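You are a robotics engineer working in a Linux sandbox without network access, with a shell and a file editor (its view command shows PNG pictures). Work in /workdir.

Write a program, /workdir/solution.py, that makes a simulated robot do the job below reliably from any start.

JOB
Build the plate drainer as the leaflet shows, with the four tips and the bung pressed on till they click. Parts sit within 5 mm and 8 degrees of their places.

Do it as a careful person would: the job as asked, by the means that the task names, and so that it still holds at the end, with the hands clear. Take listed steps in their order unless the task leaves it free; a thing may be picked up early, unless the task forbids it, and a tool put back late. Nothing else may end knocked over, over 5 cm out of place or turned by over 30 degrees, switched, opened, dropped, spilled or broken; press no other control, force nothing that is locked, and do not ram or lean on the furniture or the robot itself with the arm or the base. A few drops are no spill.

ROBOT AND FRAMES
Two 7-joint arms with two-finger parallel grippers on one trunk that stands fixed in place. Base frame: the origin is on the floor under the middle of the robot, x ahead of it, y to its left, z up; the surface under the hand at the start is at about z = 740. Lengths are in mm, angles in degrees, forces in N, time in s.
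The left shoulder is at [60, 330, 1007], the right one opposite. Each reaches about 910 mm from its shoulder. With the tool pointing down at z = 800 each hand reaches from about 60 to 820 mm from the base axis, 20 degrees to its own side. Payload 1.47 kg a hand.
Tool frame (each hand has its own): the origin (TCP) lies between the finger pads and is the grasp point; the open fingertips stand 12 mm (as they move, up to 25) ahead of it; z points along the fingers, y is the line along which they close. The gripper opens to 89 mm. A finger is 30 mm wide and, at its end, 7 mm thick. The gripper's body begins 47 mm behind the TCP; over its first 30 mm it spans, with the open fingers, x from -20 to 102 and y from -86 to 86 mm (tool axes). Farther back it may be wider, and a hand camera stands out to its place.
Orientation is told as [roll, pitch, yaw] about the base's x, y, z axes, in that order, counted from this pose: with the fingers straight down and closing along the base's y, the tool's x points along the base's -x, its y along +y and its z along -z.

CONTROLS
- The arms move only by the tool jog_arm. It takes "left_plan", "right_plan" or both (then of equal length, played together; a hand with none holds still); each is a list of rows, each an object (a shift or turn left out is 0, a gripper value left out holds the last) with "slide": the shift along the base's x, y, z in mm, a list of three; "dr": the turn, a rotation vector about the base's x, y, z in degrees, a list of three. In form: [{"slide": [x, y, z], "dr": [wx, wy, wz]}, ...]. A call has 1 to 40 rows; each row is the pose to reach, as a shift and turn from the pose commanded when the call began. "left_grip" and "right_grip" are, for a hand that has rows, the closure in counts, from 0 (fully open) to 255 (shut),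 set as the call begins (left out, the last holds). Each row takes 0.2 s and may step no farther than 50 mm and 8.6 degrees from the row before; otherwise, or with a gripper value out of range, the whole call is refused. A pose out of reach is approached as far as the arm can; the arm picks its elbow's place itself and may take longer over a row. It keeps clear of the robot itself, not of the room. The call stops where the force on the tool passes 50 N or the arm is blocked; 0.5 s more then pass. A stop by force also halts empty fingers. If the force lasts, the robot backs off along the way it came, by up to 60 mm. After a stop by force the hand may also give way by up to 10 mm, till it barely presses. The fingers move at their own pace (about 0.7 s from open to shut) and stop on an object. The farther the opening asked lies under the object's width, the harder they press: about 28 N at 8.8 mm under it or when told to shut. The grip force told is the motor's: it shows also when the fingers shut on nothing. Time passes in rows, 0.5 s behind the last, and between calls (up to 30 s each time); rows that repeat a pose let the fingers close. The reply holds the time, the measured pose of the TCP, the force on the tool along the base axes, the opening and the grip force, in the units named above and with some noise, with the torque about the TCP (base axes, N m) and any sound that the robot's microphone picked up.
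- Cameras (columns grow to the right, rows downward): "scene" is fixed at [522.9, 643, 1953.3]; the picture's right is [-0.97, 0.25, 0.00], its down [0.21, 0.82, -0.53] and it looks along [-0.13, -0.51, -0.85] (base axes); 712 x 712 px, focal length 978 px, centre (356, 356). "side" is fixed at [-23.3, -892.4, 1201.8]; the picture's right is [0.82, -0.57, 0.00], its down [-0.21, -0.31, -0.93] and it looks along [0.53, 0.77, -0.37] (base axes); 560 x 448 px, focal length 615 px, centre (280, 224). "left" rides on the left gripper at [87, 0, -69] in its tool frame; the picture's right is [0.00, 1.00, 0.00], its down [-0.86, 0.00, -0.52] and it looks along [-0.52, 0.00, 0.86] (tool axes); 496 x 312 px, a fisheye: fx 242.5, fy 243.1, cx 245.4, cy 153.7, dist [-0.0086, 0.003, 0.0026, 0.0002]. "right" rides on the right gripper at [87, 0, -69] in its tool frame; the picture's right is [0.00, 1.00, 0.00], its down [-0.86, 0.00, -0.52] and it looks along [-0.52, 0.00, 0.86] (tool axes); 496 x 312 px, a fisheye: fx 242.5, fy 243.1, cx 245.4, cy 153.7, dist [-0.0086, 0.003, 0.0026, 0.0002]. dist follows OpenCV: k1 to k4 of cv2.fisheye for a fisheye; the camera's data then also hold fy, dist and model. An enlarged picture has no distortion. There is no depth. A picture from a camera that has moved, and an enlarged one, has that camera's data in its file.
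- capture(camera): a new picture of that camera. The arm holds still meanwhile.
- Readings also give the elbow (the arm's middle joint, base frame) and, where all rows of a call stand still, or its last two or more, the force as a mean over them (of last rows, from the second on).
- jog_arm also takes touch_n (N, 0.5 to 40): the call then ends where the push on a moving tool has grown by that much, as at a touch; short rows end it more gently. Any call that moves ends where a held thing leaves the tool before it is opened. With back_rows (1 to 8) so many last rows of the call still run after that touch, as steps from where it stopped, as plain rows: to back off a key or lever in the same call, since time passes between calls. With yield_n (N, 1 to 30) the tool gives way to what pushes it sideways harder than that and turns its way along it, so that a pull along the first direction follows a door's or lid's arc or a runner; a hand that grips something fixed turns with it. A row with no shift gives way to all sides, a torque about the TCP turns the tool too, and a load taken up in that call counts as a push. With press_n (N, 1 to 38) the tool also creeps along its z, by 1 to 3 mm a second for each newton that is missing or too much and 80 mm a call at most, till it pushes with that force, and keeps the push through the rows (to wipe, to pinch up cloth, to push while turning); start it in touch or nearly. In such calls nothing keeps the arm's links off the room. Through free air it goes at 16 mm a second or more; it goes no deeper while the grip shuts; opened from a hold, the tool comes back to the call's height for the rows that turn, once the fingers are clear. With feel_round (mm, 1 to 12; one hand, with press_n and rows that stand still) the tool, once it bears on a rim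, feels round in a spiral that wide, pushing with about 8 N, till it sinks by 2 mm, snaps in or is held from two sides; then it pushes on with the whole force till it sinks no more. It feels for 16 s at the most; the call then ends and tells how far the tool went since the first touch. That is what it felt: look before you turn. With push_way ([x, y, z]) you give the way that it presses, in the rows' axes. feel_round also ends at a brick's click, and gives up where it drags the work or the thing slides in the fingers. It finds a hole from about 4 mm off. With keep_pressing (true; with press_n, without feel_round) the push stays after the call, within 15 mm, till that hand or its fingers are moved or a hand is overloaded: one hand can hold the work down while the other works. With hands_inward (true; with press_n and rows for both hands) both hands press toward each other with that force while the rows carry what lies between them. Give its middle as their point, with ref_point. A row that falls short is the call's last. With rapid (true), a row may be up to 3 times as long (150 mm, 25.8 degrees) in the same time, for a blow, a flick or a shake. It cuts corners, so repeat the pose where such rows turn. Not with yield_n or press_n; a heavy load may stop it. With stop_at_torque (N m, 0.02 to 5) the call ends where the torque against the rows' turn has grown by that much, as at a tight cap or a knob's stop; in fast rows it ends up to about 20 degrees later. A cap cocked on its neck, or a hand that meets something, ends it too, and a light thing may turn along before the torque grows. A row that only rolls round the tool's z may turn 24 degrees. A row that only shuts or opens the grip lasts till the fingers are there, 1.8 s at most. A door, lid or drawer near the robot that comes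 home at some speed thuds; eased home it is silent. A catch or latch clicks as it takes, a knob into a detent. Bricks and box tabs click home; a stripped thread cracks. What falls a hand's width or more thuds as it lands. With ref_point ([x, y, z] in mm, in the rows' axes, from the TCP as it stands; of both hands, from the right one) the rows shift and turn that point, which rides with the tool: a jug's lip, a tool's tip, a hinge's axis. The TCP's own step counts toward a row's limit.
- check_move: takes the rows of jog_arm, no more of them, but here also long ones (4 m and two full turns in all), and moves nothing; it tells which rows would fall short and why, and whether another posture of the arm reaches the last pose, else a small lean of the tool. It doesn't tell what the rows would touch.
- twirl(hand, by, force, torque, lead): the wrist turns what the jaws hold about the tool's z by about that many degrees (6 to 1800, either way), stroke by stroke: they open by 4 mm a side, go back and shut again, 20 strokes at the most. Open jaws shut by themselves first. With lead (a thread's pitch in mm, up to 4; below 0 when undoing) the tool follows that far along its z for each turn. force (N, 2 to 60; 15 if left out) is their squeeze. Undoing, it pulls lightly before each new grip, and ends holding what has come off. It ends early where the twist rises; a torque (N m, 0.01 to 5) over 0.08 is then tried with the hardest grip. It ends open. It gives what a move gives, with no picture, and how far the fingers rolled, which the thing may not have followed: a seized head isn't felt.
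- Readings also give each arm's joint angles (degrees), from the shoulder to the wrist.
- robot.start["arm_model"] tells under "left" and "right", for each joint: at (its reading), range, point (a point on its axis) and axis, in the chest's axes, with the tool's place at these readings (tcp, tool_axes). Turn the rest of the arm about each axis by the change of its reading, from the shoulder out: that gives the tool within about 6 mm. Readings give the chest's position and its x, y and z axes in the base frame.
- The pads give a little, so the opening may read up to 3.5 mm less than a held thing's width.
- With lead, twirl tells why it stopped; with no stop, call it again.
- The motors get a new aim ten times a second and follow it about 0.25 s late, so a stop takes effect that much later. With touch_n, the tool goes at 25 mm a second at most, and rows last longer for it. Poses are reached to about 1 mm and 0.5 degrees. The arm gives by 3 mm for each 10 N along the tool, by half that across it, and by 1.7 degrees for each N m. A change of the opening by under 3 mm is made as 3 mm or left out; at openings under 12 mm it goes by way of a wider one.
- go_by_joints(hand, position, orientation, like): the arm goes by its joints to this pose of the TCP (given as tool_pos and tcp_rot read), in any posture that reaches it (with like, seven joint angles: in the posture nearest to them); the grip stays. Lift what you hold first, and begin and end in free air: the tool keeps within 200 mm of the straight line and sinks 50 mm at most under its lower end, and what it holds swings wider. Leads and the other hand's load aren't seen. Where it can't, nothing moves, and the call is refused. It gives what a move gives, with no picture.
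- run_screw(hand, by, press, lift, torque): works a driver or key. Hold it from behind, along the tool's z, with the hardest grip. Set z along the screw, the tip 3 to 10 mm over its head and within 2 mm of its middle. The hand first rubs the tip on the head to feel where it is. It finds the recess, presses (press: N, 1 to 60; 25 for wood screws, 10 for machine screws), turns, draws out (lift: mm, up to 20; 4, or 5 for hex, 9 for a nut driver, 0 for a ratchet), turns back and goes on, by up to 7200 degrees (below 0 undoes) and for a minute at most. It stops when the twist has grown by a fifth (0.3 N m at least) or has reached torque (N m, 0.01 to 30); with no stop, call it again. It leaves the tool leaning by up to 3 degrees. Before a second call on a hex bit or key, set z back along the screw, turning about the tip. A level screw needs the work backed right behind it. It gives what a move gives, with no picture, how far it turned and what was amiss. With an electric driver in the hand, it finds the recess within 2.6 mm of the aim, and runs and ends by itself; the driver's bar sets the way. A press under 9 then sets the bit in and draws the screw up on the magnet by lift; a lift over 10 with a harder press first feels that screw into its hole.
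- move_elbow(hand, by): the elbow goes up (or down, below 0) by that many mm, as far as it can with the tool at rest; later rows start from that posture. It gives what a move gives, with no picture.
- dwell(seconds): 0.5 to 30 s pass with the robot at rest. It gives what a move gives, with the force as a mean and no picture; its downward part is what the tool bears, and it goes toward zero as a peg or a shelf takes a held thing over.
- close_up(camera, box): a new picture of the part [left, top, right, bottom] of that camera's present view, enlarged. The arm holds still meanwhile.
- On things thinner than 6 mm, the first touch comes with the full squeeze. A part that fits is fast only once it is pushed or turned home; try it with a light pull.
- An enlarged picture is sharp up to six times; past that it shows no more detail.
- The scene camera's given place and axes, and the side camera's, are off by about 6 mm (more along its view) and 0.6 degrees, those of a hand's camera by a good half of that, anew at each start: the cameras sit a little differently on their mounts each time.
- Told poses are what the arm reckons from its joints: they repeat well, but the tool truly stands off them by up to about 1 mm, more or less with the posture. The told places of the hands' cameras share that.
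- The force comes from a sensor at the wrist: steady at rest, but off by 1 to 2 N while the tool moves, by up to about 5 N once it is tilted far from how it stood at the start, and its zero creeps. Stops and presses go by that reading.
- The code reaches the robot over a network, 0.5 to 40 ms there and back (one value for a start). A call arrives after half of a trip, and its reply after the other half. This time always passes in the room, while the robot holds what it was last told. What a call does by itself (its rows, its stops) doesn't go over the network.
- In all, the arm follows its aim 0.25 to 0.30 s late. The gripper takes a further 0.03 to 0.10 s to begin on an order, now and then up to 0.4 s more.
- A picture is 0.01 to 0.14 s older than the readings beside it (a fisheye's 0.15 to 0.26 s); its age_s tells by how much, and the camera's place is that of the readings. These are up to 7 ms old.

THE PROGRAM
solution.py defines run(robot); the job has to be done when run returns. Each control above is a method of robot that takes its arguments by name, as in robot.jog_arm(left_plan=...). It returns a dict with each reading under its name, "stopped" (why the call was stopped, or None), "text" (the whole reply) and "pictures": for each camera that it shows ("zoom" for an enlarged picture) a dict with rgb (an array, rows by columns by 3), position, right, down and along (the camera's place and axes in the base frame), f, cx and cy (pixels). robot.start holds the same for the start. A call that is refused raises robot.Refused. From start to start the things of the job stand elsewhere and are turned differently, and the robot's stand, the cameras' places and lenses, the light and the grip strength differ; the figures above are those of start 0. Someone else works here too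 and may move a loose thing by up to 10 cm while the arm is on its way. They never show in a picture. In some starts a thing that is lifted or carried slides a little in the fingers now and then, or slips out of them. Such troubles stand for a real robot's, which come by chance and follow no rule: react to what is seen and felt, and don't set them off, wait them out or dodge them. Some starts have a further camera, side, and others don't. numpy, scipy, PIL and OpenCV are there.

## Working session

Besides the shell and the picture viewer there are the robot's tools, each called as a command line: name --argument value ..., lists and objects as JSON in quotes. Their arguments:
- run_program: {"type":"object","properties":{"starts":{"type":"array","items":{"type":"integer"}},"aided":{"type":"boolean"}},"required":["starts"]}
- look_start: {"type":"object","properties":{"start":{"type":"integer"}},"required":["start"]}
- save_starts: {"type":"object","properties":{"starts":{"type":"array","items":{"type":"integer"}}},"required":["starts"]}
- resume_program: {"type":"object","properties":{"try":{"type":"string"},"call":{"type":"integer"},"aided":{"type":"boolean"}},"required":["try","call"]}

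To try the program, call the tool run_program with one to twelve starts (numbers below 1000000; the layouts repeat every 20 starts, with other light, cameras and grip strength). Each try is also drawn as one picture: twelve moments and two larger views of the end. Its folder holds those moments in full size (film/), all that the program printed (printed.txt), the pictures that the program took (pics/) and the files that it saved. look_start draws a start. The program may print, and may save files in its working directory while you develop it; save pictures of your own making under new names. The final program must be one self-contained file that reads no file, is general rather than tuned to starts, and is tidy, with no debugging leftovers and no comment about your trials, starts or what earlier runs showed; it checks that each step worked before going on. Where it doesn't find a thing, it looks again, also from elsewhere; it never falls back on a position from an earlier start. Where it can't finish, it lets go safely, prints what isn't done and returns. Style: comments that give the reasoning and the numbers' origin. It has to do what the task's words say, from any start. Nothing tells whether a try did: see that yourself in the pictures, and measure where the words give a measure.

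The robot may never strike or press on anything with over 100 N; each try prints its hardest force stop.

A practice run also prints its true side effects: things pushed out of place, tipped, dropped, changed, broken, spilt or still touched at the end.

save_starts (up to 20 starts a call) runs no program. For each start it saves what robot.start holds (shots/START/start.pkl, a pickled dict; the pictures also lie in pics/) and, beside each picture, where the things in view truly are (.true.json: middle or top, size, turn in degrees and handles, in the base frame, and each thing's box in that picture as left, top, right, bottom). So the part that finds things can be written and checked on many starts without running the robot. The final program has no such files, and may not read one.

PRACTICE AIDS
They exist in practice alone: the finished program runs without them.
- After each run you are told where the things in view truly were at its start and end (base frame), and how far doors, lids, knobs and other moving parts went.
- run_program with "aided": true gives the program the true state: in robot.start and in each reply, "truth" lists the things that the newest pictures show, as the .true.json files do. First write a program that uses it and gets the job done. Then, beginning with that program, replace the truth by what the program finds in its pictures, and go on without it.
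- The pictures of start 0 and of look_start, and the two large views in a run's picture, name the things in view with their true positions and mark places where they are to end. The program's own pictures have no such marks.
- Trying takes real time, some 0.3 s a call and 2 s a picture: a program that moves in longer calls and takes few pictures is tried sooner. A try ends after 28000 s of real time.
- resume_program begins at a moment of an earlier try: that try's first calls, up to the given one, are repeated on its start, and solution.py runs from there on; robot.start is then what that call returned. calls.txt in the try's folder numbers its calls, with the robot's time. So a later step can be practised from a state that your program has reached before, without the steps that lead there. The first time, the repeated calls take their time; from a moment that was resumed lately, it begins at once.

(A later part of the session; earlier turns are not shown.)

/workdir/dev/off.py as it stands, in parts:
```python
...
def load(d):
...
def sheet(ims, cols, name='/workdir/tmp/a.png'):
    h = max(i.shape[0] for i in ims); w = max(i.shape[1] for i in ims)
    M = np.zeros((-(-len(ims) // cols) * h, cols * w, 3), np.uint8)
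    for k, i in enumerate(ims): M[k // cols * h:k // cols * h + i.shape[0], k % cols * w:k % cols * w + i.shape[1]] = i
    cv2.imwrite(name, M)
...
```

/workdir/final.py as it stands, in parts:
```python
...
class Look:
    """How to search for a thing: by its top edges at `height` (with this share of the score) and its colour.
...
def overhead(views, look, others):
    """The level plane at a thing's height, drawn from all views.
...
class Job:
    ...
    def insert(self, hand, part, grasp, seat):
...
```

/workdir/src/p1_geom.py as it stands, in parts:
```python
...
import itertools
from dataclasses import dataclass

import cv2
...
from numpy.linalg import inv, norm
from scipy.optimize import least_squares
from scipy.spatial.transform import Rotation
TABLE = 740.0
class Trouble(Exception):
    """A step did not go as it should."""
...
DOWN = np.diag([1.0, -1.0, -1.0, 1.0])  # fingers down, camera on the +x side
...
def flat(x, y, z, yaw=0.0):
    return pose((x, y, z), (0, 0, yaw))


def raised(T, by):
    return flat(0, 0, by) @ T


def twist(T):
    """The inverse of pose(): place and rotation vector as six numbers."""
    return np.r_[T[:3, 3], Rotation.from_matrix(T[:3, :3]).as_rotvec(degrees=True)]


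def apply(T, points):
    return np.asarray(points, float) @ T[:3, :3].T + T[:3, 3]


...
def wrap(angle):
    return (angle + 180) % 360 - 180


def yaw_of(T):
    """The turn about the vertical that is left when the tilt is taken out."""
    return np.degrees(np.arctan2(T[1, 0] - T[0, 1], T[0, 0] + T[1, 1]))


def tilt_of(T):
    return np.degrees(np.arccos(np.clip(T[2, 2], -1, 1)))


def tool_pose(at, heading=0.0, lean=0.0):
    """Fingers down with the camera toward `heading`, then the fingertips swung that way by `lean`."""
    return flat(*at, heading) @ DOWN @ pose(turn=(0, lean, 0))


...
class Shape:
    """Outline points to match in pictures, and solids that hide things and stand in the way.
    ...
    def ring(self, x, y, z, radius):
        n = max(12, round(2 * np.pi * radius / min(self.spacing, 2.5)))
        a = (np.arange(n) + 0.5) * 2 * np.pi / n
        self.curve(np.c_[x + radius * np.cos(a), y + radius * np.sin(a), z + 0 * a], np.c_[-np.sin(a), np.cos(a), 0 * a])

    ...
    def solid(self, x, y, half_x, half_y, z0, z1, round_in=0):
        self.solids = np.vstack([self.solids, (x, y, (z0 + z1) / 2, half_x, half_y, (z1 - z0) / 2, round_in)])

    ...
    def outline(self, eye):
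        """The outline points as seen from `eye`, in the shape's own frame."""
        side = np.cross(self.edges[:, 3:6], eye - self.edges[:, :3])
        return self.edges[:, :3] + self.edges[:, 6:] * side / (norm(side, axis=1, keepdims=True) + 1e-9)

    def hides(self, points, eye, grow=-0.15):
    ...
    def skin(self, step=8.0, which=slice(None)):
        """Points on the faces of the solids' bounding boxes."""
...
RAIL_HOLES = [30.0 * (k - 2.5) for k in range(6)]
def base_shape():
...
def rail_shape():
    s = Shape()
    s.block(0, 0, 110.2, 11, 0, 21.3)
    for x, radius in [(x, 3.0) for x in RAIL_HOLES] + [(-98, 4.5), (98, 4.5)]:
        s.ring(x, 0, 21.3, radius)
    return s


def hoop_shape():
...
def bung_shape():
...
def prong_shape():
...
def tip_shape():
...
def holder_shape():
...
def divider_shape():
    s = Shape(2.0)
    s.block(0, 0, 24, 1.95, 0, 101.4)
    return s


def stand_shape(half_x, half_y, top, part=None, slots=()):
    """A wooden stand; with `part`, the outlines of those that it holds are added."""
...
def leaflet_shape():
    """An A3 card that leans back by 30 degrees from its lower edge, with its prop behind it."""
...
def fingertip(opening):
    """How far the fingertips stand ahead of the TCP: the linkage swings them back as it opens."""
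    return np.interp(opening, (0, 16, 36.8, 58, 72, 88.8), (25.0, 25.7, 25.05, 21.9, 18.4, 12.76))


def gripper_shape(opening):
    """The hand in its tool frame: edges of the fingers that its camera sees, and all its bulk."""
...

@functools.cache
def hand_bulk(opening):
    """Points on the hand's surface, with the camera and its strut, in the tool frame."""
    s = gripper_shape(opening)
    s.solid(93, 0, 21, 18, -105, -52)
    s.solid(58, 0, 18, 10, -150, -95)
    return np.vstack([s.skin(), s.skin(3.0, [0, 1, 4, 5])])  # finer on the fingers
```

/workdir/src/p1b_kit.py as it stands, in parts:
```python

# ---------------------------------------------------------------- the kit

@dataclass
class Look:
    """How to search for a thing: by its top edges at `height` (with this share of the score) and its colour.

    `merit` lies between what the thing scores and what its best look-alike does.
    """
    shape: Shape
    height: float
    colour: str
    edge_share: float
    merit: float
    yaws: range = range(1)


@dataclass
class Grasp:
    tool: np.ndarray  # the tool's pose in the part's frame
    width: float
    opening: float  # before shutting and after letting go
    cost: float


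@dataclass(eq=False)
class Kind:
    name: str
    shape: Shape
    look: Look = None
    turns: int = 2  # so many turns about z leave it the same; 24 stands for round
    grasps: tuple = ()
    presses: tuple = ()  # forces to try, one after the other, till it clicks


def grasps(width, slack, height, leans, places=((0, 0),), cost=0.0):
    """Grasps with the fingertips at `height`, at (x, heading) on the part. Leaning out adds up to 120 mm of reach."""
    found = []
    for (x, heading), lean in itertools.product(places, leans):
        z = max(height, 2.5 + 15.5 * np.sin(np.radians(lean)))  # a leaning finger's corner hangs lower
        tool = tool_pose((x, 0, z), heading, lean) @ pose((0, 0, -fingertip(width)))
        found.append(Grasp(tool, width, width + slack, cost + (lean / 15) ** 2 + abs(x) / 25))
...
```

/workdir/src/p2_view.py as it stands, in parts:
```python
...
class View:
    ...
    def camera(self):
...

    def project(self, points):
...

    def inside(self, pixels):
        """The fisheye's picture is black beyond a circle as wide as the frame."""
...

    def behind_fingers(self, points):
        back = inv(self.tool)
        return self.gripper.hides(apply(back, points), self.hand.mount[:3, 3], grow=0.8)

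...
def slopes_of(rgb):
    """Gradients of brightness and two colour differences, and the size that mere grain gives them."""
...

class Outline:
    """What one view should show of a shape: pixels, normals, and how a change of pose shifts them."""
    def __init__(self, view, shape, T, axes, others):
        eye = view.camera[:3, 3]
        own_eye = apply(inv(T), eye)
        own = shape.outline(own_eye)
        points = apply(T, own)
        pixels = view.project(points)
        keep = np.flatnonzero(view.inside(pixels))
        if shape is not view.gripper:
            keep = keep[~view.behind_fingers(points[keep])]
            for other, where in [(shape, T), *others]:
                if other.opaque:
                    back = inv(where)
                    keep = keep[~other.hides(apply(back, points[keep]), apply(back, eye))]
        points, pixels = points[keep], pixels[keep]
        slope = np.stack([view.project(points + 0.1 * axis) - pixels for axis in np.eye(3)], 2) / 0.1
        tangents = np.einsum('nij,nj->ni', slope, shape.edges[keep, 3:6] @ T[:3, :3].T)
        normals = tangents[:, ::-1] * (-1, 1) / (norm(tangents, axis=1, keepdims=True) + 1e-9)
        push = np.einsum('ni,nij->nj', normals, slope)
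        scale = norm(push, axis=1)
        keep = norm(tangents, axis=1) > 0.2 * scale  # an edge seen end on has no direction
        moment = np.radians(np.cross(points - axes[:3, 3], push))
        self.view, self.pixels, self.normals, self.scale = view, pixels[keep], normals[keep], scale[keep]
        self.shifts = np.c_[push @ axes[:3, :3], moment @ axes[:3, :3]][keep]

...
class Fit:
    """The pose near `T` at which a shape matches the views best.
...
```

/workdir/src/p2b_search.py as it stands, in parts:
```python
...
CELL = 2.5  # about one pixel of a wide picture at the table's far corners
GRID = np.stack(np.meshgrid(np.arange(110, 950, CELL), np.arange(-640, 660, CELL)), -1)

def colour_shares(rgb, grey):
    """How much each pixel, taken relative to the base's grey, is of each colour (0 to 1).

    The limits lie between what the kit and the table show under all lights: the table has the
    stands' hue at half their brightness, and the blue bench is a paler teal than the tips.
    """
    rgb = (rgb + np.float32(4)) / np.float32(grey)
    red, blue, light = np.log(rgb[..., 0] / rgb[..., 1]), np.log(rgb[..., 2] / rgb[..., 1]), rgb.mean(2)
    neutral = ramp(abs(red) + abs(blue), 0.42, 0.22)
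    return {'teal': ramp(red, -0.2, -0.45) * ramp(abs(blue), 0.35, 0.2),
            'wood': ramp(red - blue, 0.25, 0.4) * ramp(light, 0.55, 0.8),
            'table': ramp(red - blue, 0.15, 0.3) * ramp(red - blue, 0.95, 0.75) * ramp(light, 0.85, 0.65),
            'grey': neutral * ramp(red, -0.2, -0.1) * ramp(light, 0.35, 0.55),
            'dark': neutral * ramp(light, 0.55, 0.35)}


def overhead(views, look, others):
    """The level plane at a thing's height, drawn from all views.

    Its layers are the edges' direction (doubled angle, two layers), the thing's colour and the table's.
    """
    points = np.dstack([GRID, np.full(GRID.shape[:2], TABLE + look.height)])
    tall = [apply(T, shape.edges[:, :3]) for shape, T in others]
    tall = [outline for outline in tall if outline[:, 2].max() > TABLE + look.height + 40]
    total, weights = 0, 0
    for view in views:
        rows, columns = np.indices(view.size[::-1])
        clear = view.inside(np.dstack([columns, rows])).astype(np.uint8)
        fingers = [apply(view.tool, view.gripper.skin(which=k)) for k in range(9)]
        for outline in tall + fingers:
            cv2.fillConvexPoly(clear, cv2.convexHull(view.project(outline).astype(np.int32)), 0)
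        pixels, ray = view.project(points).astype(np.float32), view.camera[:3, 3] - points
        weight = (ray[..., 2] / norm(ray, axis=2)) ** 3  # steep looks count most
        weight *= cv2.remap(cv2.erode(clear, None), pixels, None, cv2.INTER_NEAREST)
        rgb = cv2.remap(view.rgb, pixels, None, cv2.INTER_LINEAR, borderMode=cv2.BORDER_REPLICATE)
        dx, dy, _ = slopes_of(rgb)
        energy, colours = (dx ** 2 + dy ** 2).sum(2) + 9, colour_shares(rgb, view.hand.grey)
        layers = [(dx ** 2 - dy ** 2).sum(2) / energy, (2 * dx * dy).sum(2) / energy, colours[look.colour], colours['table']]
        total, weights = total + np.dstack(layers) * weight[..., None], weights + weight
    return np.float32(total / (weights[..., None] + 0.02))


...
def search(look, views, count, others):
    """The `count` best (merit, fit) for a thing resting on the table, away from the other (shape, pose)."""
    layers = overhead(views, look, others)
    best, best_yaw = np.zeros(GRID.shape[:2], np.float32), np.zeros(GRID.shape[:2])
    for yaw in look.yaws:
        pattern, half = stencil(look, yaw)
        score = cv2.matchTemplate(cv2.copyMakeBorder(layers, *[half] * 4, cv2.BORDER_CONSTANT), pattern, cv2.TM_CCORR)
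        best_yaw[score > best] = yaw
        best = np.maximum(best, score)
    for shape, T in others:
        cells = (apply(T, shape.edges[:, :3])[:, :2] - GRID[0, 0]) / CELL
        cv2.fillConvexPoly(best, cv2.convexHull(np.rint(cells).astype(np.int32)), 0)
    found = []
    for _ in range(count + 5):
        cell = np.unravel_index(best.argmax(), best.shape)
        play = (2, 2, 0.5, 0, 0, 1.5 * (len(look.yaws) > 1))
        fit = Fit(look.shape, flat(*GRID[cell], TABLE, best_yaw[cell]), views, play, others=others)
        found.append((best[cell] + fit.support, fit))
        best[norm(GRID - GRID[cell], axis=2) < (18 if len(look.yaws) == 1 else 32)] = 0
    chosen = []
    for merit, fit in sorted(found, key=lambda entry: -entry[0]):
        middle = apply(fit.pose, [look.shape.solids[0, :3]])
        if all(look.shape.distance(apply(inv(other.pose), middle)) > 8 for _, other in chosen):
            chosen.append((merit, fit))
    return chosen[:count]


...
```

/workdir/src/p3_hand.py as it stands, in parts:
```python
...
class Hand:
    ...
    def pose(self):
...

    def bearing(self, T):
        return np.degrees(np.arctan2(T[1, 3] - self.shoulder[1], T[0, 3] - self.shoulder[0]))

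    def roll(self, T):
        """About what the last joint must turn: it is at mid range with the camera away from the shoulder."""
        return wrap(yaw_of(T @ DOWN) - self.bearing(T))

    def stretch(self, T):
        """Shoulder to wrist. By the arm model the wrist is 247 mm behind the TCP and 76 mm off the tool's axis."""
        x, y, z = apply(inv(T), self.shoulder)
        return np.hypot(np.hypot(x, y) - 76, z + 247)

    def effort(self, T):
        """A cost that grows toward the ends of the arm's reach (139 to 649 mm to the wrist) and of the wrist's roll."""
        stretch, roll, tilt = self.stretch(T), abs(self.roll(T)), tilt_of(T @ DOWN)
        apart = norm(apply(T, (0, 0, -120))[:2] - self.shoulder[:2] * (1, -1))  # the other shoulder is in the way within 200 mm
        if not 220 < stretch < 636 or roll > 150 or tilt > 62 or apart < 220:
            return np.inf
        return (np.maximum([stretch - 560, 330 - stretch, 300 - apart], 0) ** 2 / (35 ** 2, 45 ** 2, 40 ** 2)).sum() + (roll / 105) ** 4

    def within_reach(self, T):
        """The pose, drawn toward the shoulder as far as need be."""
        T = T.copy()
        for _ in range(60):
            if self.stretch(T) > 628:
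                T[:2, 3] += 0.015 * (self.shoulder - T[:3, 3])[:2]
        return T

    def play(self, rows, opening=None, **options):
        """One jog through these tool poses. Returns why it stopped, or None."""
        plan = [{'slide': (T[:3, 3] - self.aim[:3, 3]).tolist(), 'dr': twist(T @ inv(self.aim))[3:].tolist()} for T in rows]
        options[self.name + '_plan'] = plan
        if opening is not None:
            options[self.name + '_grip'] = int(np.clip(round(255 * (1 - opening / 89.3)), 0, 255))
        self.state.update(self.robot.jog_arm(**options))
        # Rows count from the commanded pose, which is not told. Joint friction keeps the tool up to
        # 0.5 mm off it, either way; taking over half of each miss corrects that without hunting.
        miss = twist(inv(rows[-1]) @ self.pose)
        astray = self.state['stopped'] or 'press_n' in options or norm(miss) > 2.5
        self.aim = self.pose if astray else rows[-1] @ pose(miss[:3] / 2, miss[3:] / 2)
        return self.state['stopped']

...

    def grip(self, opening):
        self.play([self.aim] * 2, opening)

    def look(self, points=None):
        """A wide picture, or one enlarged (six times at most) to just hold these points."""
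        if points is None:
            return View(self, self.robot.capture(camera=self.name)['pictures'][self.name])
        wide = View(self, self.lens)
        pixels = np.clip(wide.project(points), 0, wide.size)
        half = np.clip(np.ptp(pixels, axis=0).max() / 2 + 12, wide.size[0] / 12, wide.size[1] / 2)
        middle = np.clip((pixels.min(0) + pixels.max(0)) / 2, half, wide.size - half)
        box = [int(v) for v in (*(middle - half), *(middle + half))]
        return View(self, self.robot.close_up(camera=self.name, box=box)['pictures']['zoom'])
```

View /workdir/tmp/a.png

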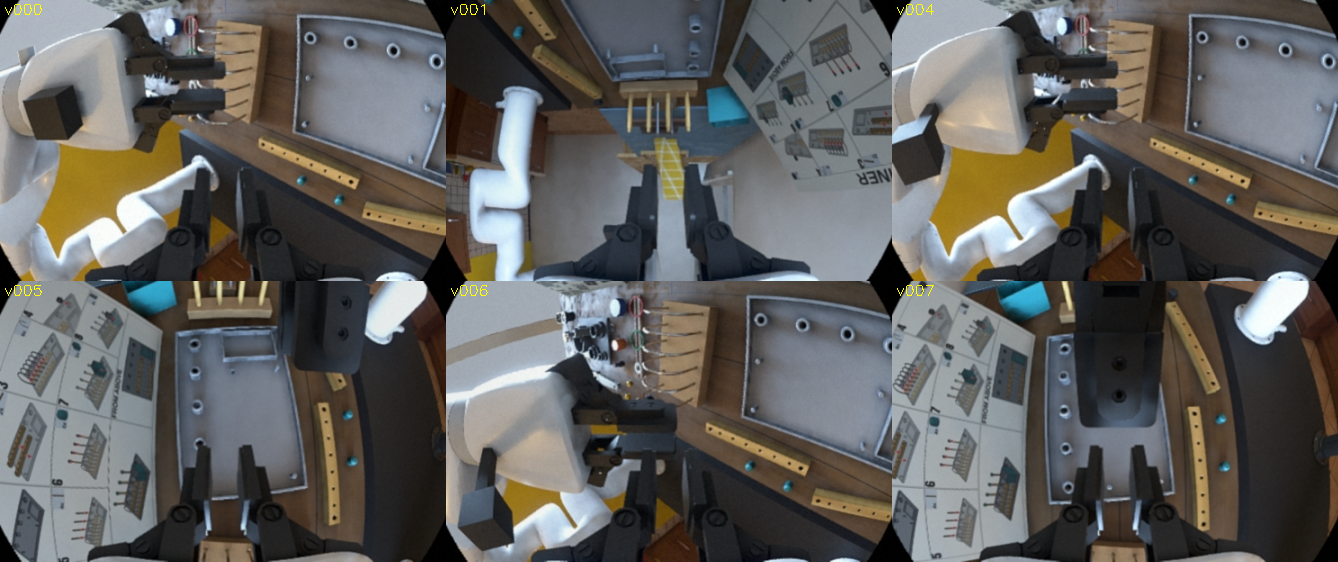

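```bash
cd /workdir && cat > tmp/v1.py <<'E'
import sys; sys.path.insert(0,'dev')
from off import *
ims=[]
for st in (0,1,2,3,4,5):
    H,V=load('runs/013_start%d'%st)
    vs=[v for v in V if v.tag.startswith('survey')][:4]
    cal=[v for v in V if v.tag.startswith('calib')]
    for h in H.values():
        h.mount=[v for v in V if v.hand is h][-1].e['mount']; h.grey=np.array([168,174,190.])
    ov=[next(v for v in cal if v.hand is h) for h in H.values()]
    L=overhead(vs+ov,Look(None,0,'grey',0,0),[])
    im=np.dstack([L[...,2],L[...,3],L[...,3]])
    ims.append((np.transpose(im,(1,0,2))[::-1,::-1]*255).astype(np.uint8))
sheet(ims,3)
E
python3 tmp/v1.py
```

```text
(no output)
```

View /workdir/tmp/a.png

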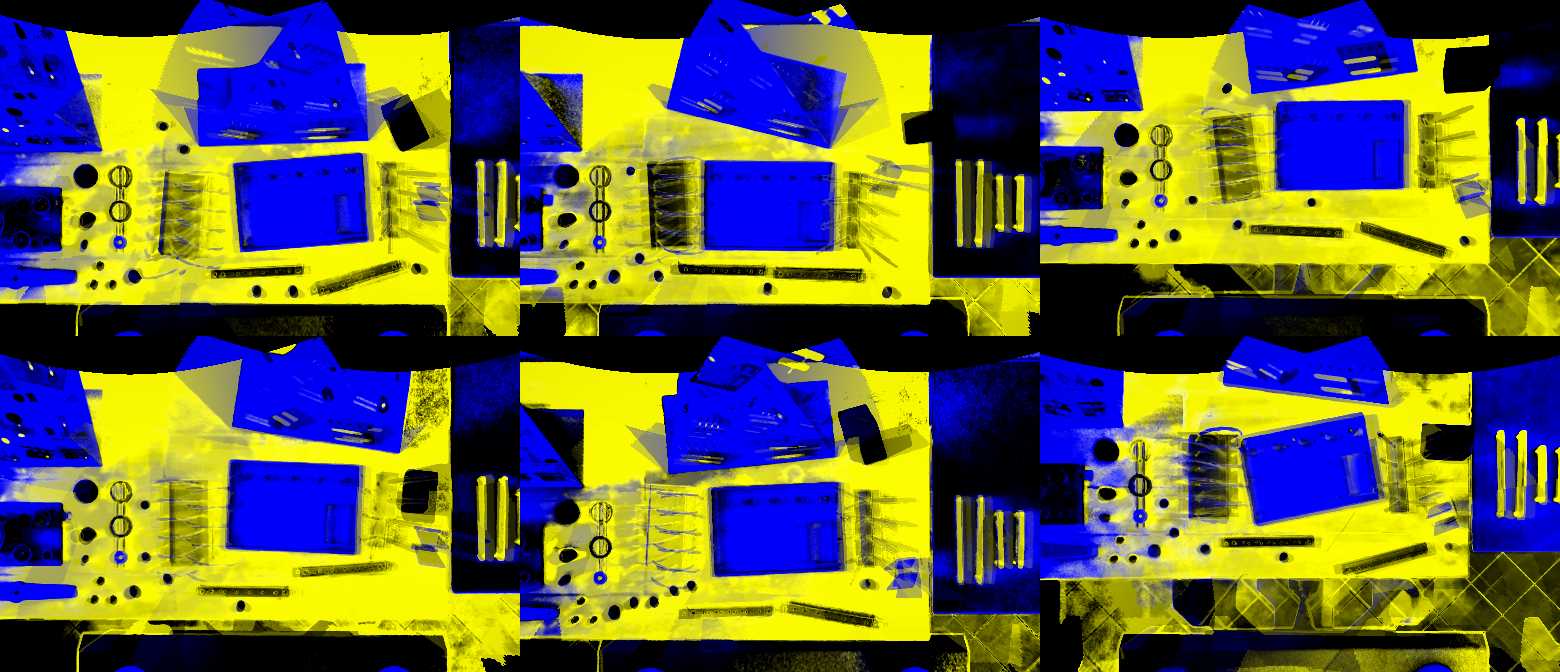

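```bash
cd /workdir && cp -r src src_v1 && python3 - <<'E'
import re
p='src/p1_geom.py'; s=open(p).read()
def rep(a,b):
    global s
    assert s.count(a)==1,(a,s.count(a)); s=s.replace(a,b)
rep("from dataclasses import dataclass\n","from dataclasses import dataclass, replace\n")
rep("from scipy.optimize","from scipy.ndimage import maximum_filter, maximum_filter1d\nfrom scipy.optimize")
rep('''def raised(T, by):
    return flat(0, 0, by) @ T
''','''def frame(at, y, z):
    """The pose with this place and these y and z axes."""
    T = pose(at)
    T[:3, :3] = np.c_[np.cross(y, z), y, z]
    return T


def raised(T, by):
    return flat(0, 0, by) @ T


def unit(vectors):
    return vectors / (norm(vectors, axis=-1, keepdims=True) + 1e-9)
''')
rep('''    return np.asarray(points, float) @ T[:3, :3].T + T[:3, 3]
''','''    """Points carried by a pose, or by each of many poses."""
    return np.asarray(points, float) @ np.swapaxes(T[..., :3, :3], -1, -2) + (T[..., None, :3, 3] if T.ndim > 2 else T[:3, 3])
''')
rep("np.arctan2(T[1, 0] - T[0, 1], T[0, 0] + T[1, 1])","np.arctan2(T[..., 1, 0] - T[..., 0, 1], T[..., 0, 0] + T[..., 1, 1])")
rep("np.clip(T[2, 2], -1, 1)","np.clip(T[..., 2, 2], -1, 1)")
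rep('''        side = np.cross(self.edges[:, 3:6], eye - self.edges[:, :3])
        return self.edges[:, :3] + self.edges[:, 6:] * side / (norm(side, axis=1, keepdims=True) + 1e-9)
''','''        return self.edges[:, :3] + self.edges[:, 6:] * unit(np.cross(self.edges[:, 3:6], eye - self.edges[:, :3]))

    @functools.cached_property
    def boxes(self):
        """The eight corners of each solid's bounding box."""
        return self.solids[:, None, :3] + self.solids[:, None, 3:6] * list(itertools.product((-1, 1), repeat=3))

    @functools.cached_property
    def bounds(self):
        return np.array([self.boxes.min((0, 1)), self.boxes.max((0, 1))])

    @property
    def middle(self):
        return self.bounds.mean(0)
''')
rep('''    for x, radius in [(x, 3.0) for x in RAIL_HOLES] + [(-98, 4.5), (98, 4.5)]:
        s.ring(x, 0, 21.3, radius)
''','''    for (x, radius), z in itertools.product([(x, 3.0) for x in RAIL_HOLES] + [(-98, 4.5), (98, 4.5)], (0, 21.3)):
        s.ring(x, 0, z, radius)
''')
i=s.index("@functools.cache\ndef hand_bulk")
s=s[:i]+'''@functools.cache
def hand_shape(opening):
    """The gripper with the camera and its strut."""
    s = gripper_shape(opening)
    s.solid(93, 0, 21, 18, -105, -52)
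    s.solid(58, 0, 18, 10, -150, -95)
    return s


@functools.cache
def hand_bulk(opening):
    """Points on the hand's surface, finer on the fingers, and on the ring within which the wrist may lie."""
    s, wrist = hand_shape(opening), Shape()
    for z, radius in ((-189, 76), (-206, 117), (-247, 134), (-288, 117)):
        wrist.ring(0, 0, z, radius)
    return np.vstack([s.skin(), s.skin(3.0, [0, 1, 4, 5]), wrist.edges[::6, :3]])
'''
open(p,'w').write(s)

open('src/p1b_kit.py','w').write('''

# ---------------------------------------------------------------- the kit

@dataclass
class Look:
    """How to search for a thing that stands on the table: by its top edges at `height` (with this
    share of the score) and its colour. `merit` lies between what it and its best look-alike score."""
    shape: Shape
    height: float
    colour: str
    edge_share: float
    merit: float
    yaws: range = range(1)


@dataclass(eq=False)
class Grasp:
    """The tool's pose in the part's frame, and the way by which it comes and leaves."""
    tool: np.ndarray
    width: float
    opening: float  # before shutting and after letting go
    cost: float = 0.0
    back: tuple = (0, 0, 1)

    def turned(self, turn):
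        return replace(self, tool=turn @ self.tool, back=turn[:3, :3] @ self.back)

    def backed(self, by):
        return pose(by * np.array(self.back)) @ self.tool


@dataclass(eq=False)
class Kind:
    name: str
    shape: Shape
    look: Look = None
    colour: str = None
    turns: int = 2  # so many turns about z leave it the same; 24 stands for round
    reversible: bool = False  # the same upside down
    twins: tuple = ()  # turns about its middle that only a close look tells apart
    grasps: tuple = ()  # to put it in with
    pinches: tuple = ()  # (point, closing axis, width): to pick it up with, however it lies
    presses: tuple = ()  # forces to try, one after the other, till it clicks

    def about_middle(self, turn):
        return pose(self.shape.middle, turn) @ pose(-self.shape.middle)

    @functools.cached_property
    def symmetries(self):
        flips = [np.eye(4), self.about_middle((180, 0, 0))][:1 + self.reversible]
        return np.array([flat(0, 0, 0, 360 * k / self.turns) @ flip for k in range(self.turns) for flip in flips])


def grasps(width, slack, height, leans, places=((0, 0),), cost=0.0):
    """Grasps with the fingertips at `height`, at (x, heading) on the part. Leaning adds up to 120 mm of reach."""
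    found = []
    for (x, heading), lean in itertools.product(places, leans):
        z = max(height, 2.5 + 15.5 * abs(np.sin(np.radians(lean))))  # a leaning finger's corner hangs lower
        tool = tool_pose((x, 0, z), heading, lean) @ pose((0, 0, -fingertip(width)))
        found.append(Grasp(tool, width, width + slack, cost + (lean / 15) ** 2 + (lean < 0) + abs(x) / 25))
    return found


X, Y, Z = np.eye(3)


def round_pinches(point, along, width):
    return [(point, pose(turn=angle * along)[:3, :3] @ Y, width) for angle in range(0, 180, 15)]


def hoop_pinches():
    """On the legs and the lower part of the bow, which leaves the top to the other hand."""
    found = []
    for side in (1, -1):
        found += [pinch for z in (16, 32, 48) for pinch in round_pinches((42 * side, 0, z), Z, 4.8)]
        found += round_pinches((40.6 * side, 0, 73.5), unit(np.array([-0.26 * side, 0, 0.97])), 6)
    return found


def holder_pinches():
    outside = [((x, 0, z), Y, 56) for x in (-38, -20, 0, 20, 38) for z in (10, 25, 45, 78)]
    return outside + [((x, y, z), X, 3) for x in (-46.5, 46.5) for y in (-10, 0, 10) for z in (80, 86)]


def standing(name, shape, *look, **more):
    look = Look(shape, *look)
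    return Kind(name, shape, look, look.colour, **more)


ANY_SIDE = [(0, 180, 0)] + [90 * np.array([np.cos(a), np.sin(a), 0]) for a in np.radians(range(0, 360, 30))]

LEAFLET = standing('leaflet', leaflet_shape(), 1, 'grey', 0.3, 1.15, range(-40, 41, 2))
BASE = standing('base', base_shape(), 16.3, 'grey', 0.7, 1.35, range(0, 360, 3))
RAIL = standing('rail', rail_shape(), 21.3, 'wood', 0.5, 1.35, range(0, 180, 2), reversible=True, twins=[(90, 0, 0)],
                grasps=grasps(22, 12, 13, (0,), [(x, 0) for x in (0, -30, 30)]),
                pinches=[((x, 0, 10.7), axis, 22) for x in (-70, -45, -20, 20, 45, 70) for axis in (Y, Z)])
HOOP = Kind('hoop', hoop_shape(), grasps=grasps(4.8, 11, 95, (0,)) + grasps(4.8, 11, 95, (12,), cost=2), pinches=hoop_pinches())
BUNG = standing('bung', bung_shape(), 21, 'dark', 0.3, 1.15, turns=24, twins=ANY_SIDE, presses=(24, 30, 36),
                grasps=grasps(24, 13, 12, (0, 15, -15)),
                pinches=round_pinches((0, 0, 4), Z, 15.2) + round_pinches((0, 0, 15), Z, 24) + [((0, 0, 10.5), Z, 21.5)])
PRONG = Kind('prong', prong_shape(), colour='wood', turns=24, twins=[(180, 0, 0)], grasps=grasps(10, 13, 80, (0, 12, 24, 34)),
             pinches=[pinch for z in (12, 30, 48, 70, 92) for pinch in round_pinches((0, 0, z), Z, 10)])
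TIP = standing('tip', tip_shape(), 15.3, 'teal', 0.1, 0.9, turns=24, twins=ANY_SIDE, presses=(15, 21, 28),
               grasps=grasps(16.8, 12, 4, (0, 12, 24, 32, -15)) + grasps(16.8, 12, 9, (0, 12, 24), cost=3),
               pinches=round_pinches((0, 0, 3), Z, 16.8) + round_pinches((0, 0, 8), Z, 16.8) + [((0, 0, 9), Z, 18.5)])
HOLDER = standing('holder', holder_shape(), 87.3, 'teal', 0.6, 1.2, range(0, 180, 4), twins=[(0, a, 0) for a in (90, 180, 270)],
                  grasps=grasps(56, 12, 70, (0, 15, 30), [(x, 0) for x in (0, -25, 25)])
                  + grasps(3, 14, 70, (0, 15, 30), [(-46.5, 90), (46.5, 90)], cost=1.0), pinches=holder_pinches())
DIVIDER = Kind('divider', divider_shape(), colour='grey', reversible=True, grasps=grasps(4, 12, 88, (0, 15, 28)),
               pinches=[((0, 0, z), X, 48) for z in (15, 33, 50, 68, 86)]
               + [((x, 0, z), Y, 4) for x in (-16, 16) for z in (10, 35, 66, 91)])


def stand(part, size, slots, *look):
    """A stand's kind, the kind of its parts and their places. It is searched for with the parts in it."""
    look = Look(stand_shape(*size, part.shape, slots), *look, range(0, 180, 3))
    return Kind(part.name + ' stand', stand_shape(*size), look, 'wood'), part, slots


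STANDS = [stand(HOOP, (56, 100, 27), [(0, 34 * (k - 2.5)) for k in range(6)], 27, 'wood', 0.5, 1.2),
          stand(PRONG, (20, 90, 24.7), [(0, 44 * (k - 1.5)) for k in range(4)], 24.7, 'wood', 0.6, 1.2),
          stand(DIVIDER, (32, 30, 22.4), [(0, -18), (0, 18)], 105, 'grey', 0.75, 1.1)]
''')

p='src/p2_view.py'; s=open(p).read()
rep('''    def behind_fingers(self, points):''','''    def rays(self):
        """The direction of each pixel of a wide picture; the fisheye's angle grows almost evenly."""
        offset = (np.indices(self.size).T - self.centre) / self.focal
        angle = norm(offset, axis=2, keepdims=True)
        return np.dstack([unit(offset) * np.sin(angle), np.cos(angle)]) @ self.camera[:3, :3].T

    def clear_of(self, bodies):
        """The pixels that show neither the hand nor the hull of any of these sets of points."""
        clear = self.inside(np.indices(self.size).T).astype(np.uint8)
        for points in [apply(self.tool, self.gripper.skin(which=k)) for k in range(9)] + bodies:
            cv2.fillConvexPoly(clear, cv2.convexHull(self.project(points).astype(np.int32)), 0)
        return cv2.erode(clear, None)

    def behind_fingers(self, points):''')
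rep("normals = tangents[:, ::-1] * (-1, 1) / (norm(tangents, axis=1, keepdims=True) + 1e-9)","normals = unit(tangents[:, ::-1] * (-1, 1))")
open(p,'w').write(s)

p='src/p2b_search.py'; s=open(p).read()
rep('''        rows, columns = np.indices(view.size[::-1])
        clear = view.inside(np.dstack([columns, rows])).astype(np.uint8)
        fingers = [apply(view.tool, view.gripper.skin(which=k)) for k in range(9)]
        for outline in tall + fingers:
            cv2.fillConvexPoly(clear, cv2.convexHull(view.project(outline).astype(np.int32)), 0)
''','')
rep("cv2.remap(cv2.erode(clear, None), pixels","cv2.remap(view.clear_of(tall), pixels")
rep('''        cells = (apply(T, shape.edges[:, :3])[:, :2] - GRID[0, 0]) / CELL
        cv2.fillConvexPoly(best, cv2.convexHull(np.rint(cells).astype(np.int32)), 0)
''','''        paint(best, apply(T, shape.edges[:, :3]), 0)
''')
rep('''def colour_shares(''','''def cells_of(points):
    return np.clip(np.rint((points[..., :2] - GRID[0, 0]) / CELL), 0, np.array(GRID.shape[1::-1]) - 1).astype(np.int32)


def read(layer, points):
    cells = cells_of(points)
    return layer[cells[..., 1], cells[..., 0]]


def paint(layer, points, value):
    return cv2.fillConvexPoly(layer, cv2.convexHull(cells_of(points).reshape(-1, 2)), value)


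def widened(layer, by):
    return cv2.dilate(layer, cv2.getStructuringElement(cv2.MORPH_ELLIPSE, (2 * round(by / CELL) + 1,) * 2))


def colour_shares(''')
open(p,'w').write(s)

open('src/p2c_hunt.py','w').write('''

# ---------------------------------------------------------------- finding a part that fell

class Volume:
    """What several wide views show in the space round a place, without the things that are known.

    Each voxel holds a matrix M, such that t M t tells how well an edge along t is seen there, and
    how much of the wanted colour is seen there.
    """
    STEP = 3.0

    def __init__(self, views, place, colour, known):
        self.corner = np.array([place[0] - 156, place[1] - 156, TABLE - 3])
        points = self.corner + self.STEP * np.moveaxis(np.indices((105, 105, 50)), 0, -1)
        total = weights = 0
        for view in views:
            pixels = np.float32(view.project(points)).reshape(105, -1, 2)
            layers = self.layers_of(view, colour, known)
            total = total + np.dstack([cv2.remap(layer, pixels, None, cv2.INTER_LINEAR) for layer in layers])
        total = total.reshape(105, 105, 50, -1)
        total = total[..., :-1] / np.maximum(total[..., -1:], 0.6 * len(views))
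        self.edges, self.colour = total[..., :9].reshape(105, 105, 50, 3, 3), total[..., 9]

    @staticmethod
    def layers_of(view, colour, known):
        dx, dy, noise = slopes_of(view.rgb)
        xx, yy, xy = (cv2.GaussianBlur((a * b).sum(2), (0, 0), 0.8) for a, b in ((dx, dx), (dy, dy), (dx, dy)))
        clear = view.clear_of([])
        strength = clear * np.hypot(xx - yy, 2 * xy) / (xx + yy + (2 * noise) ** 2)
        share = clear * colour_shares(view.rgb, view.hand.grey).get(colour, 0.0)
        for thing in known:
            for pixel in Outline(view, thing.kind.shape, thing.pose, thing.pose, []).pixels:
                cv2.circle(strength, np.rint(pixel).astype(int), 2, 0, -1)
            if thing.kind.colour == colour:
                cv2.fillConvexPoly(share, cv2.convexHull(np.rint(view.project(thing.points)).astype(np.int32)), 0)
        # An edge in the picture lies in a plane through the camera; M favours the directions in that plane.
        rays, angle = view.rays(), np.arctan2(2 * xy, xx - yy)[..., None] / 2
        normal = unit(np.cross(rays, np.gradient(rays, axis=0) * np.cos(angle) - np.gradient(rays, axis=1) * np.sin(angle)))
        matrix = strength[..., None, None] * (np.eye(3) - 3 * normal[..., None] * normal[..., None, :])
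        layers = [*np.moveaxis(matrix.reshape(*strength.shape, 9), 2, 0), share, clear]
        return [cv2.GaussianBlur(np.float32(layer), (0, 0), 1.6) for layer in layers]

    def voxels(self, points):
        index = np.clip(np.rint((points - self.corner) / self.STEP).astype(int), 0, np.array(self.colour.shape) - 1)
        return tuple(np.moveaxis(index, -1, 0))

    def score(self, shape, edges, poses):
        points, tangents = apply(poses, edges[:, :3]), edges[:, 3:6] @ np.swapaxes(poses[:, :3, :3], 1, 2)
        rim = points + edges[:, 6:] * unit(np.cross(tangents, Z))  # all views are from above
        score = np.einsum('npi,npij,npj->n', tangents, self.edges[self.voxels(rim)], tangents, optimize=True) / len(edges)
        middle = apply(poses, [shape.middle])
        score += 0.4 * self.colour[self.voxels(middle + 0.7 * (rim - middle))].mean(1)
        if norm(shape.middle) < 20:  # a small part is a blob of its colour with none round it
            score -= 0.6 * self.colour[self.voxels(middle + 20 * unit((rim - middle) * (1, 1, 0)))].mean(1)
        return score - 0.03 * np.maximum(TABLE - 2 - rim[..., 2].min(1), 0)

    def guesses(self, shape, count):
        """Lay the shape along strong edges in all ways, then improve the best poses by ever smaller random steps."""
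        random = np.random.default_rng(0)
        edges = shape.edges[random.permutation(len(shape.edges))[:70]]
        strength = norm(self.edges, axis=(3, 4)) / 2.45 + 0.4 * self.colour
        peaks = np.argwhere((strength == maximum_filter(strength, 3)) & (strength > 0.1))
        peaks = peaks[np.argsort(-strength[tuple(peaks.T)])[:300]]
        if not len(peaks):
            return []
        # Views from above leave the vertical always possible, so level directions get a head start.
        along = np.linalg.eigh(self.edges[tuple(peaks.T)] - 0.1 * np.outer(Z, Z))[1][..., 2]
        n = 40000
        peak, edge = random.integers(len(peaks), size=n), shape.edges[random.integers(len(shape.edges), size=n)]
        direction = unit(along[peak] * random.choice([-1, 1], (n, 1)) * np.c_[np.ones((n, 2)), random.integers(2, size=n)])
        turn = Rotation.from_rotvec(direction * random.uniform(0, 2 * np.pi, (n, 1))) \\
            * Rotation.from_rotvec(np.pi * unit(direction + edge[:, 3:6]))
        middles = self.corner + self.STEP * peaks[peak] + turn.apply(shape.middle - edge[:, :3])

        def poses_of(turn, middles):
            poses = np.tile(np.eye(4), (len(middles), 1, 1))
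            poses[:, :3, :3], poses[:, :3, 3] = turn.as_matrix(), middles - turn.apply(shape.middle)
            return poses

        score = self.score(shape, edges[:35], poses_of(turn, middles))
        for keep, shift in ((1000, 5), (500, 4), (250, 3), (200, 3), (150, 2), (100, 2), (100, 1), (100, 1)):
            best = np.repeat(np.argsort(-score)[:keep], 16)
            step = shift * random.normal(size=(keep, 16, 6)) * random.random((keep, 16, 1))
            step[:, 0] = 0
            step = step.reshape(-1, 6)
            turn = turn[best] * Rotation.from_rotvec(step[:, 3:] / np.maximum(shape.reach, 8))
            middles = middles[best] + step[:, :3]
            score = self.score(shape, edges, poses_of(turn, middles))
            best = score.reshape(keep, 16).argmax(1) + 16 * np.arange(keep)
            turn, middles, score = turn[best], middles[best], score[best]
        poses, found = poses_of(turn, middles), []
        for k in np.argsort(-score):
            if len(found) < count and all(norm(middles[k] - middles[other]) > 10 for other in found):
                found.append(k)
        return [(score[k], poses[k]) for k in found]


def fit_fallen(kind, T, views, others, shift):
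    """The best fit near `T`, of the part itself and of each way to lie that looks much the same."""
    shape = kind.shape
    if kind.twins is ANY_SIDE:
        T = pose(apply(T, shape.middle) - shape.middle)
    play = np.r_[(shift,) * 3, np.minimum(np.degrees(shift / shape.reach), 12)] * (1, 1, 1, 1, 1, kind.turns == 2)
    fits = [Fit(shape, T @ kind.about_middle(turn), views, play, others=others) for turn in [(0, 0, 0), *kind.twins]]
    return max(fits, key=lambda fit: fit.support * (fit.seen > 12))
''')
p='src/p1_geom.py'; s=open(p).read()
rep('''        return self.bounds.mean(0)
''','''        return self.bounds.mean(0)

    @property
    def reach(self):
        """How far it extends from each of the three axes through its middle."""
        half = self.bounds[1] - self.middle
        return np.sqrt(half @ half - half ** 2)
''')
open(p,'w').write(s)

p='src/p3_hand.py'; s=open(p).read()
i=s.index("    def bearing("); j=s.index("    def within_reach(")
s=s[:i]+'''    def bearing(self, T):
        return np.degrees(np.arctan2(T[..., 1, 3] - self.shoulder[1], T[..., 0, 3] - self.shoulder[0]))

    def roll(self, T):
        """About what the last joint must turn: it is at mid range with the camera away from the shoulder."""
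        return wrap(yaw_of(T @ DOWN) - self.bearing(T))

    def stretch(self, T):
        """Shoulder to wrist. By the arm model the wrist is 247 mm behind the TCP and 76 mm off the tool's axis."""
        own = np.einsum('...ji,...j->...i', T[..., :3, :3], self.shoulder - T[..., :3, 3])
        return np.hypot(norm(own[..., :2], axis=-1) - 76, own[..., 2] + 247)

    def effort(self, T):
        """A cost that grows toward the ends of the arm's reach (139 to 649 mm to the wrist) and of the wrist's turns."""
        stretch, roll, tilt = self.stretch(T), abs(self.roll(T)), tilt_of(T @ DOWN)
        body = T[..., :2, 3] - 120 * T[..., :2, 2]
        apart = norm(body - self.shoulder[:2] * (1, -1), axis=-1)  # the other shoulder is in the way within 200 mm
        cost = (np.maximum(stretch - 560, 0) / 35) ** 2 + (np.maximum(330 - stretch, 0) / 45) ** 2 \\
            + (np.maximum(300 - apart, 0) / 40) ** 2 + (roll / 105) ** 4 + (tilt / 55) ** 4
        return np.where((220 < stretch) & (stretch < 636) & (roll < 150) & (tilt < 95) & (apart > 220), cost, np.inf)

'''+s[j:]
i=s.index("    def play("); j=s.index("    def grip(")
s=s[:i]+'''    def call(self, control, **arguments):
        try:
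            return getattr(self.robot, control)(**arguments)
        except self.robot.Refused as refusal:
            raise Trouble(f'{control} was refused: {refusal}') from None

    def plan_for(self, rows):
        plan = [{'slide': (T[:3, 3] - self.aim[:3, 3]).tolist(), 'dr': twist(T @ inv(self.aim))[3:].tolist()} for T in rows]
        return {self.name + '_plan': plan}

    def play(self, rows, opening=None, **options):
        """One jog through these tool poses. Returns why it stopped, or None."""
        if opening is not None:
            options[self.name + '_grip'] = int(np.clip(round(255 * (1 - opening / 89.3)), 0, 255))
        self.state.update(self.call('jog_arm', **self.plan_for(rows), **options))
        # Rows count from the commanded pose, which is not told. Joint friction keeps the tool up to
        # 0.5 mm off it, either way; taking over half of each miss corrects that without hunting.
        miss = twist(inv(rows[-1]) @ self.pose)
        astray = self.state['stopped'] or 'press_n' in options or norm(miss) > 2.5
        self.aim = self.pose if astray else rows[-1] @ pose(miss[:3] / 2, miss[3:] / 2)
        return self.state['stopped']

    def numbers(self, goals):
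        """Place, tilt and heading of the present aim and of each goal. Between these the tool moves evenly;
        the headings are counted on so that the wrist turns the way that its range allows."""
        near = self.bearing(self.aim) + self.roll_sign * self.state[self.name + '_joint angles'][6]
        headings = [near + wrap(yaw_of(self.aim @ DOWN) - near)] + [self.bearing(T) + self.roll(T) for T in goals]
        return np.array([np.r_[T[:3, 3], twist(flat(0, 0, 0, -yaw) @ T @ DOWN)[3:], yaw]
                         for T, yaw in zip([self.aim, *goals], headings)])

    @staticmethod
    def pose_of(numbers):
        return flat(*numbers[:3], numbers[6]) @ pose(turn=numbers[3:6]) @ DOWN

    def rows_along(self, numbers, step, turn=8):
        """Evenly spaced rows along a line through the numbers, from behind the first to the last."""
        steps = np.diff(numbers, axis=0)
        counts = np.r_[0, np.cumsum(np.maximum(norm(steps[:, :3], axis=1) / step, norm(steps[:, 3:], axis=1) / turn) + 1e-6)]
        at = np.linspace(0, counts[-1], int(counts[-1]) + 2)[1:]
        return [self.pose_of(row) for row in np.transpose([np.interp(at, counts, column) for column in numbers.T])]

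    def rows(self, goals, step, turn=8):
        """Through the goals in straight lines. The arm lags, so a repeated row keeps each corner."""
        numbers = self.numbers(goals)
        return [T for k, goal in enumerate(goals) for T in self.rows_along(numbers[k:k + 2], step, turn) + [goal]]

    def can_reach(self, goals):
        rows = self.rows(goals, 300, 45)
        return len(rows) > 40 or 'fall short' not in self.call('check_move', **self.plan_for(rows))['text']

    def follow(self, rows, opening=None, **options):
        for k in range(0, len(rows), 21):  # 21 rows turn by less than 180 degrees
            if self.play(rows[k:k + 21], opening, **options):
                return self.state['stopped']
        return None

    def move(self, *goals, step=45.0, **options):
        return self.follow(self.rows(goals, step), **options)

    def travel(self, *goals, rows=None, **options):
        """A move through free air, which has to arrive."""
        stopped = self.follow(rows) if rows else self.move(*goals, **options)
        if not stopped and norm(self.pose[:3, 3] - goals[-1][:3, 3]) > 4:
            stopped = self.move(goals[-1], **options)
        if stopped or norm(self.pose[:3, 3] - goals[-1][:3, 3]) > 4:
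            raise Trouble(f'the {self.name} hand did not arrive ({stopped or "out of reach"})')

'''+s[j:]
rep("self.robot.capture(camera=self.name)['pictures'][self.name])","self.call('capture', camera=self.name)['pictures'][self.name])")
rep("self.robot.close_up(camera=self.name, box=box)","self.call('close_up', camera=self.name, box=box)")
open(p,'w').write(s)
E
```

```text
(no output)
```

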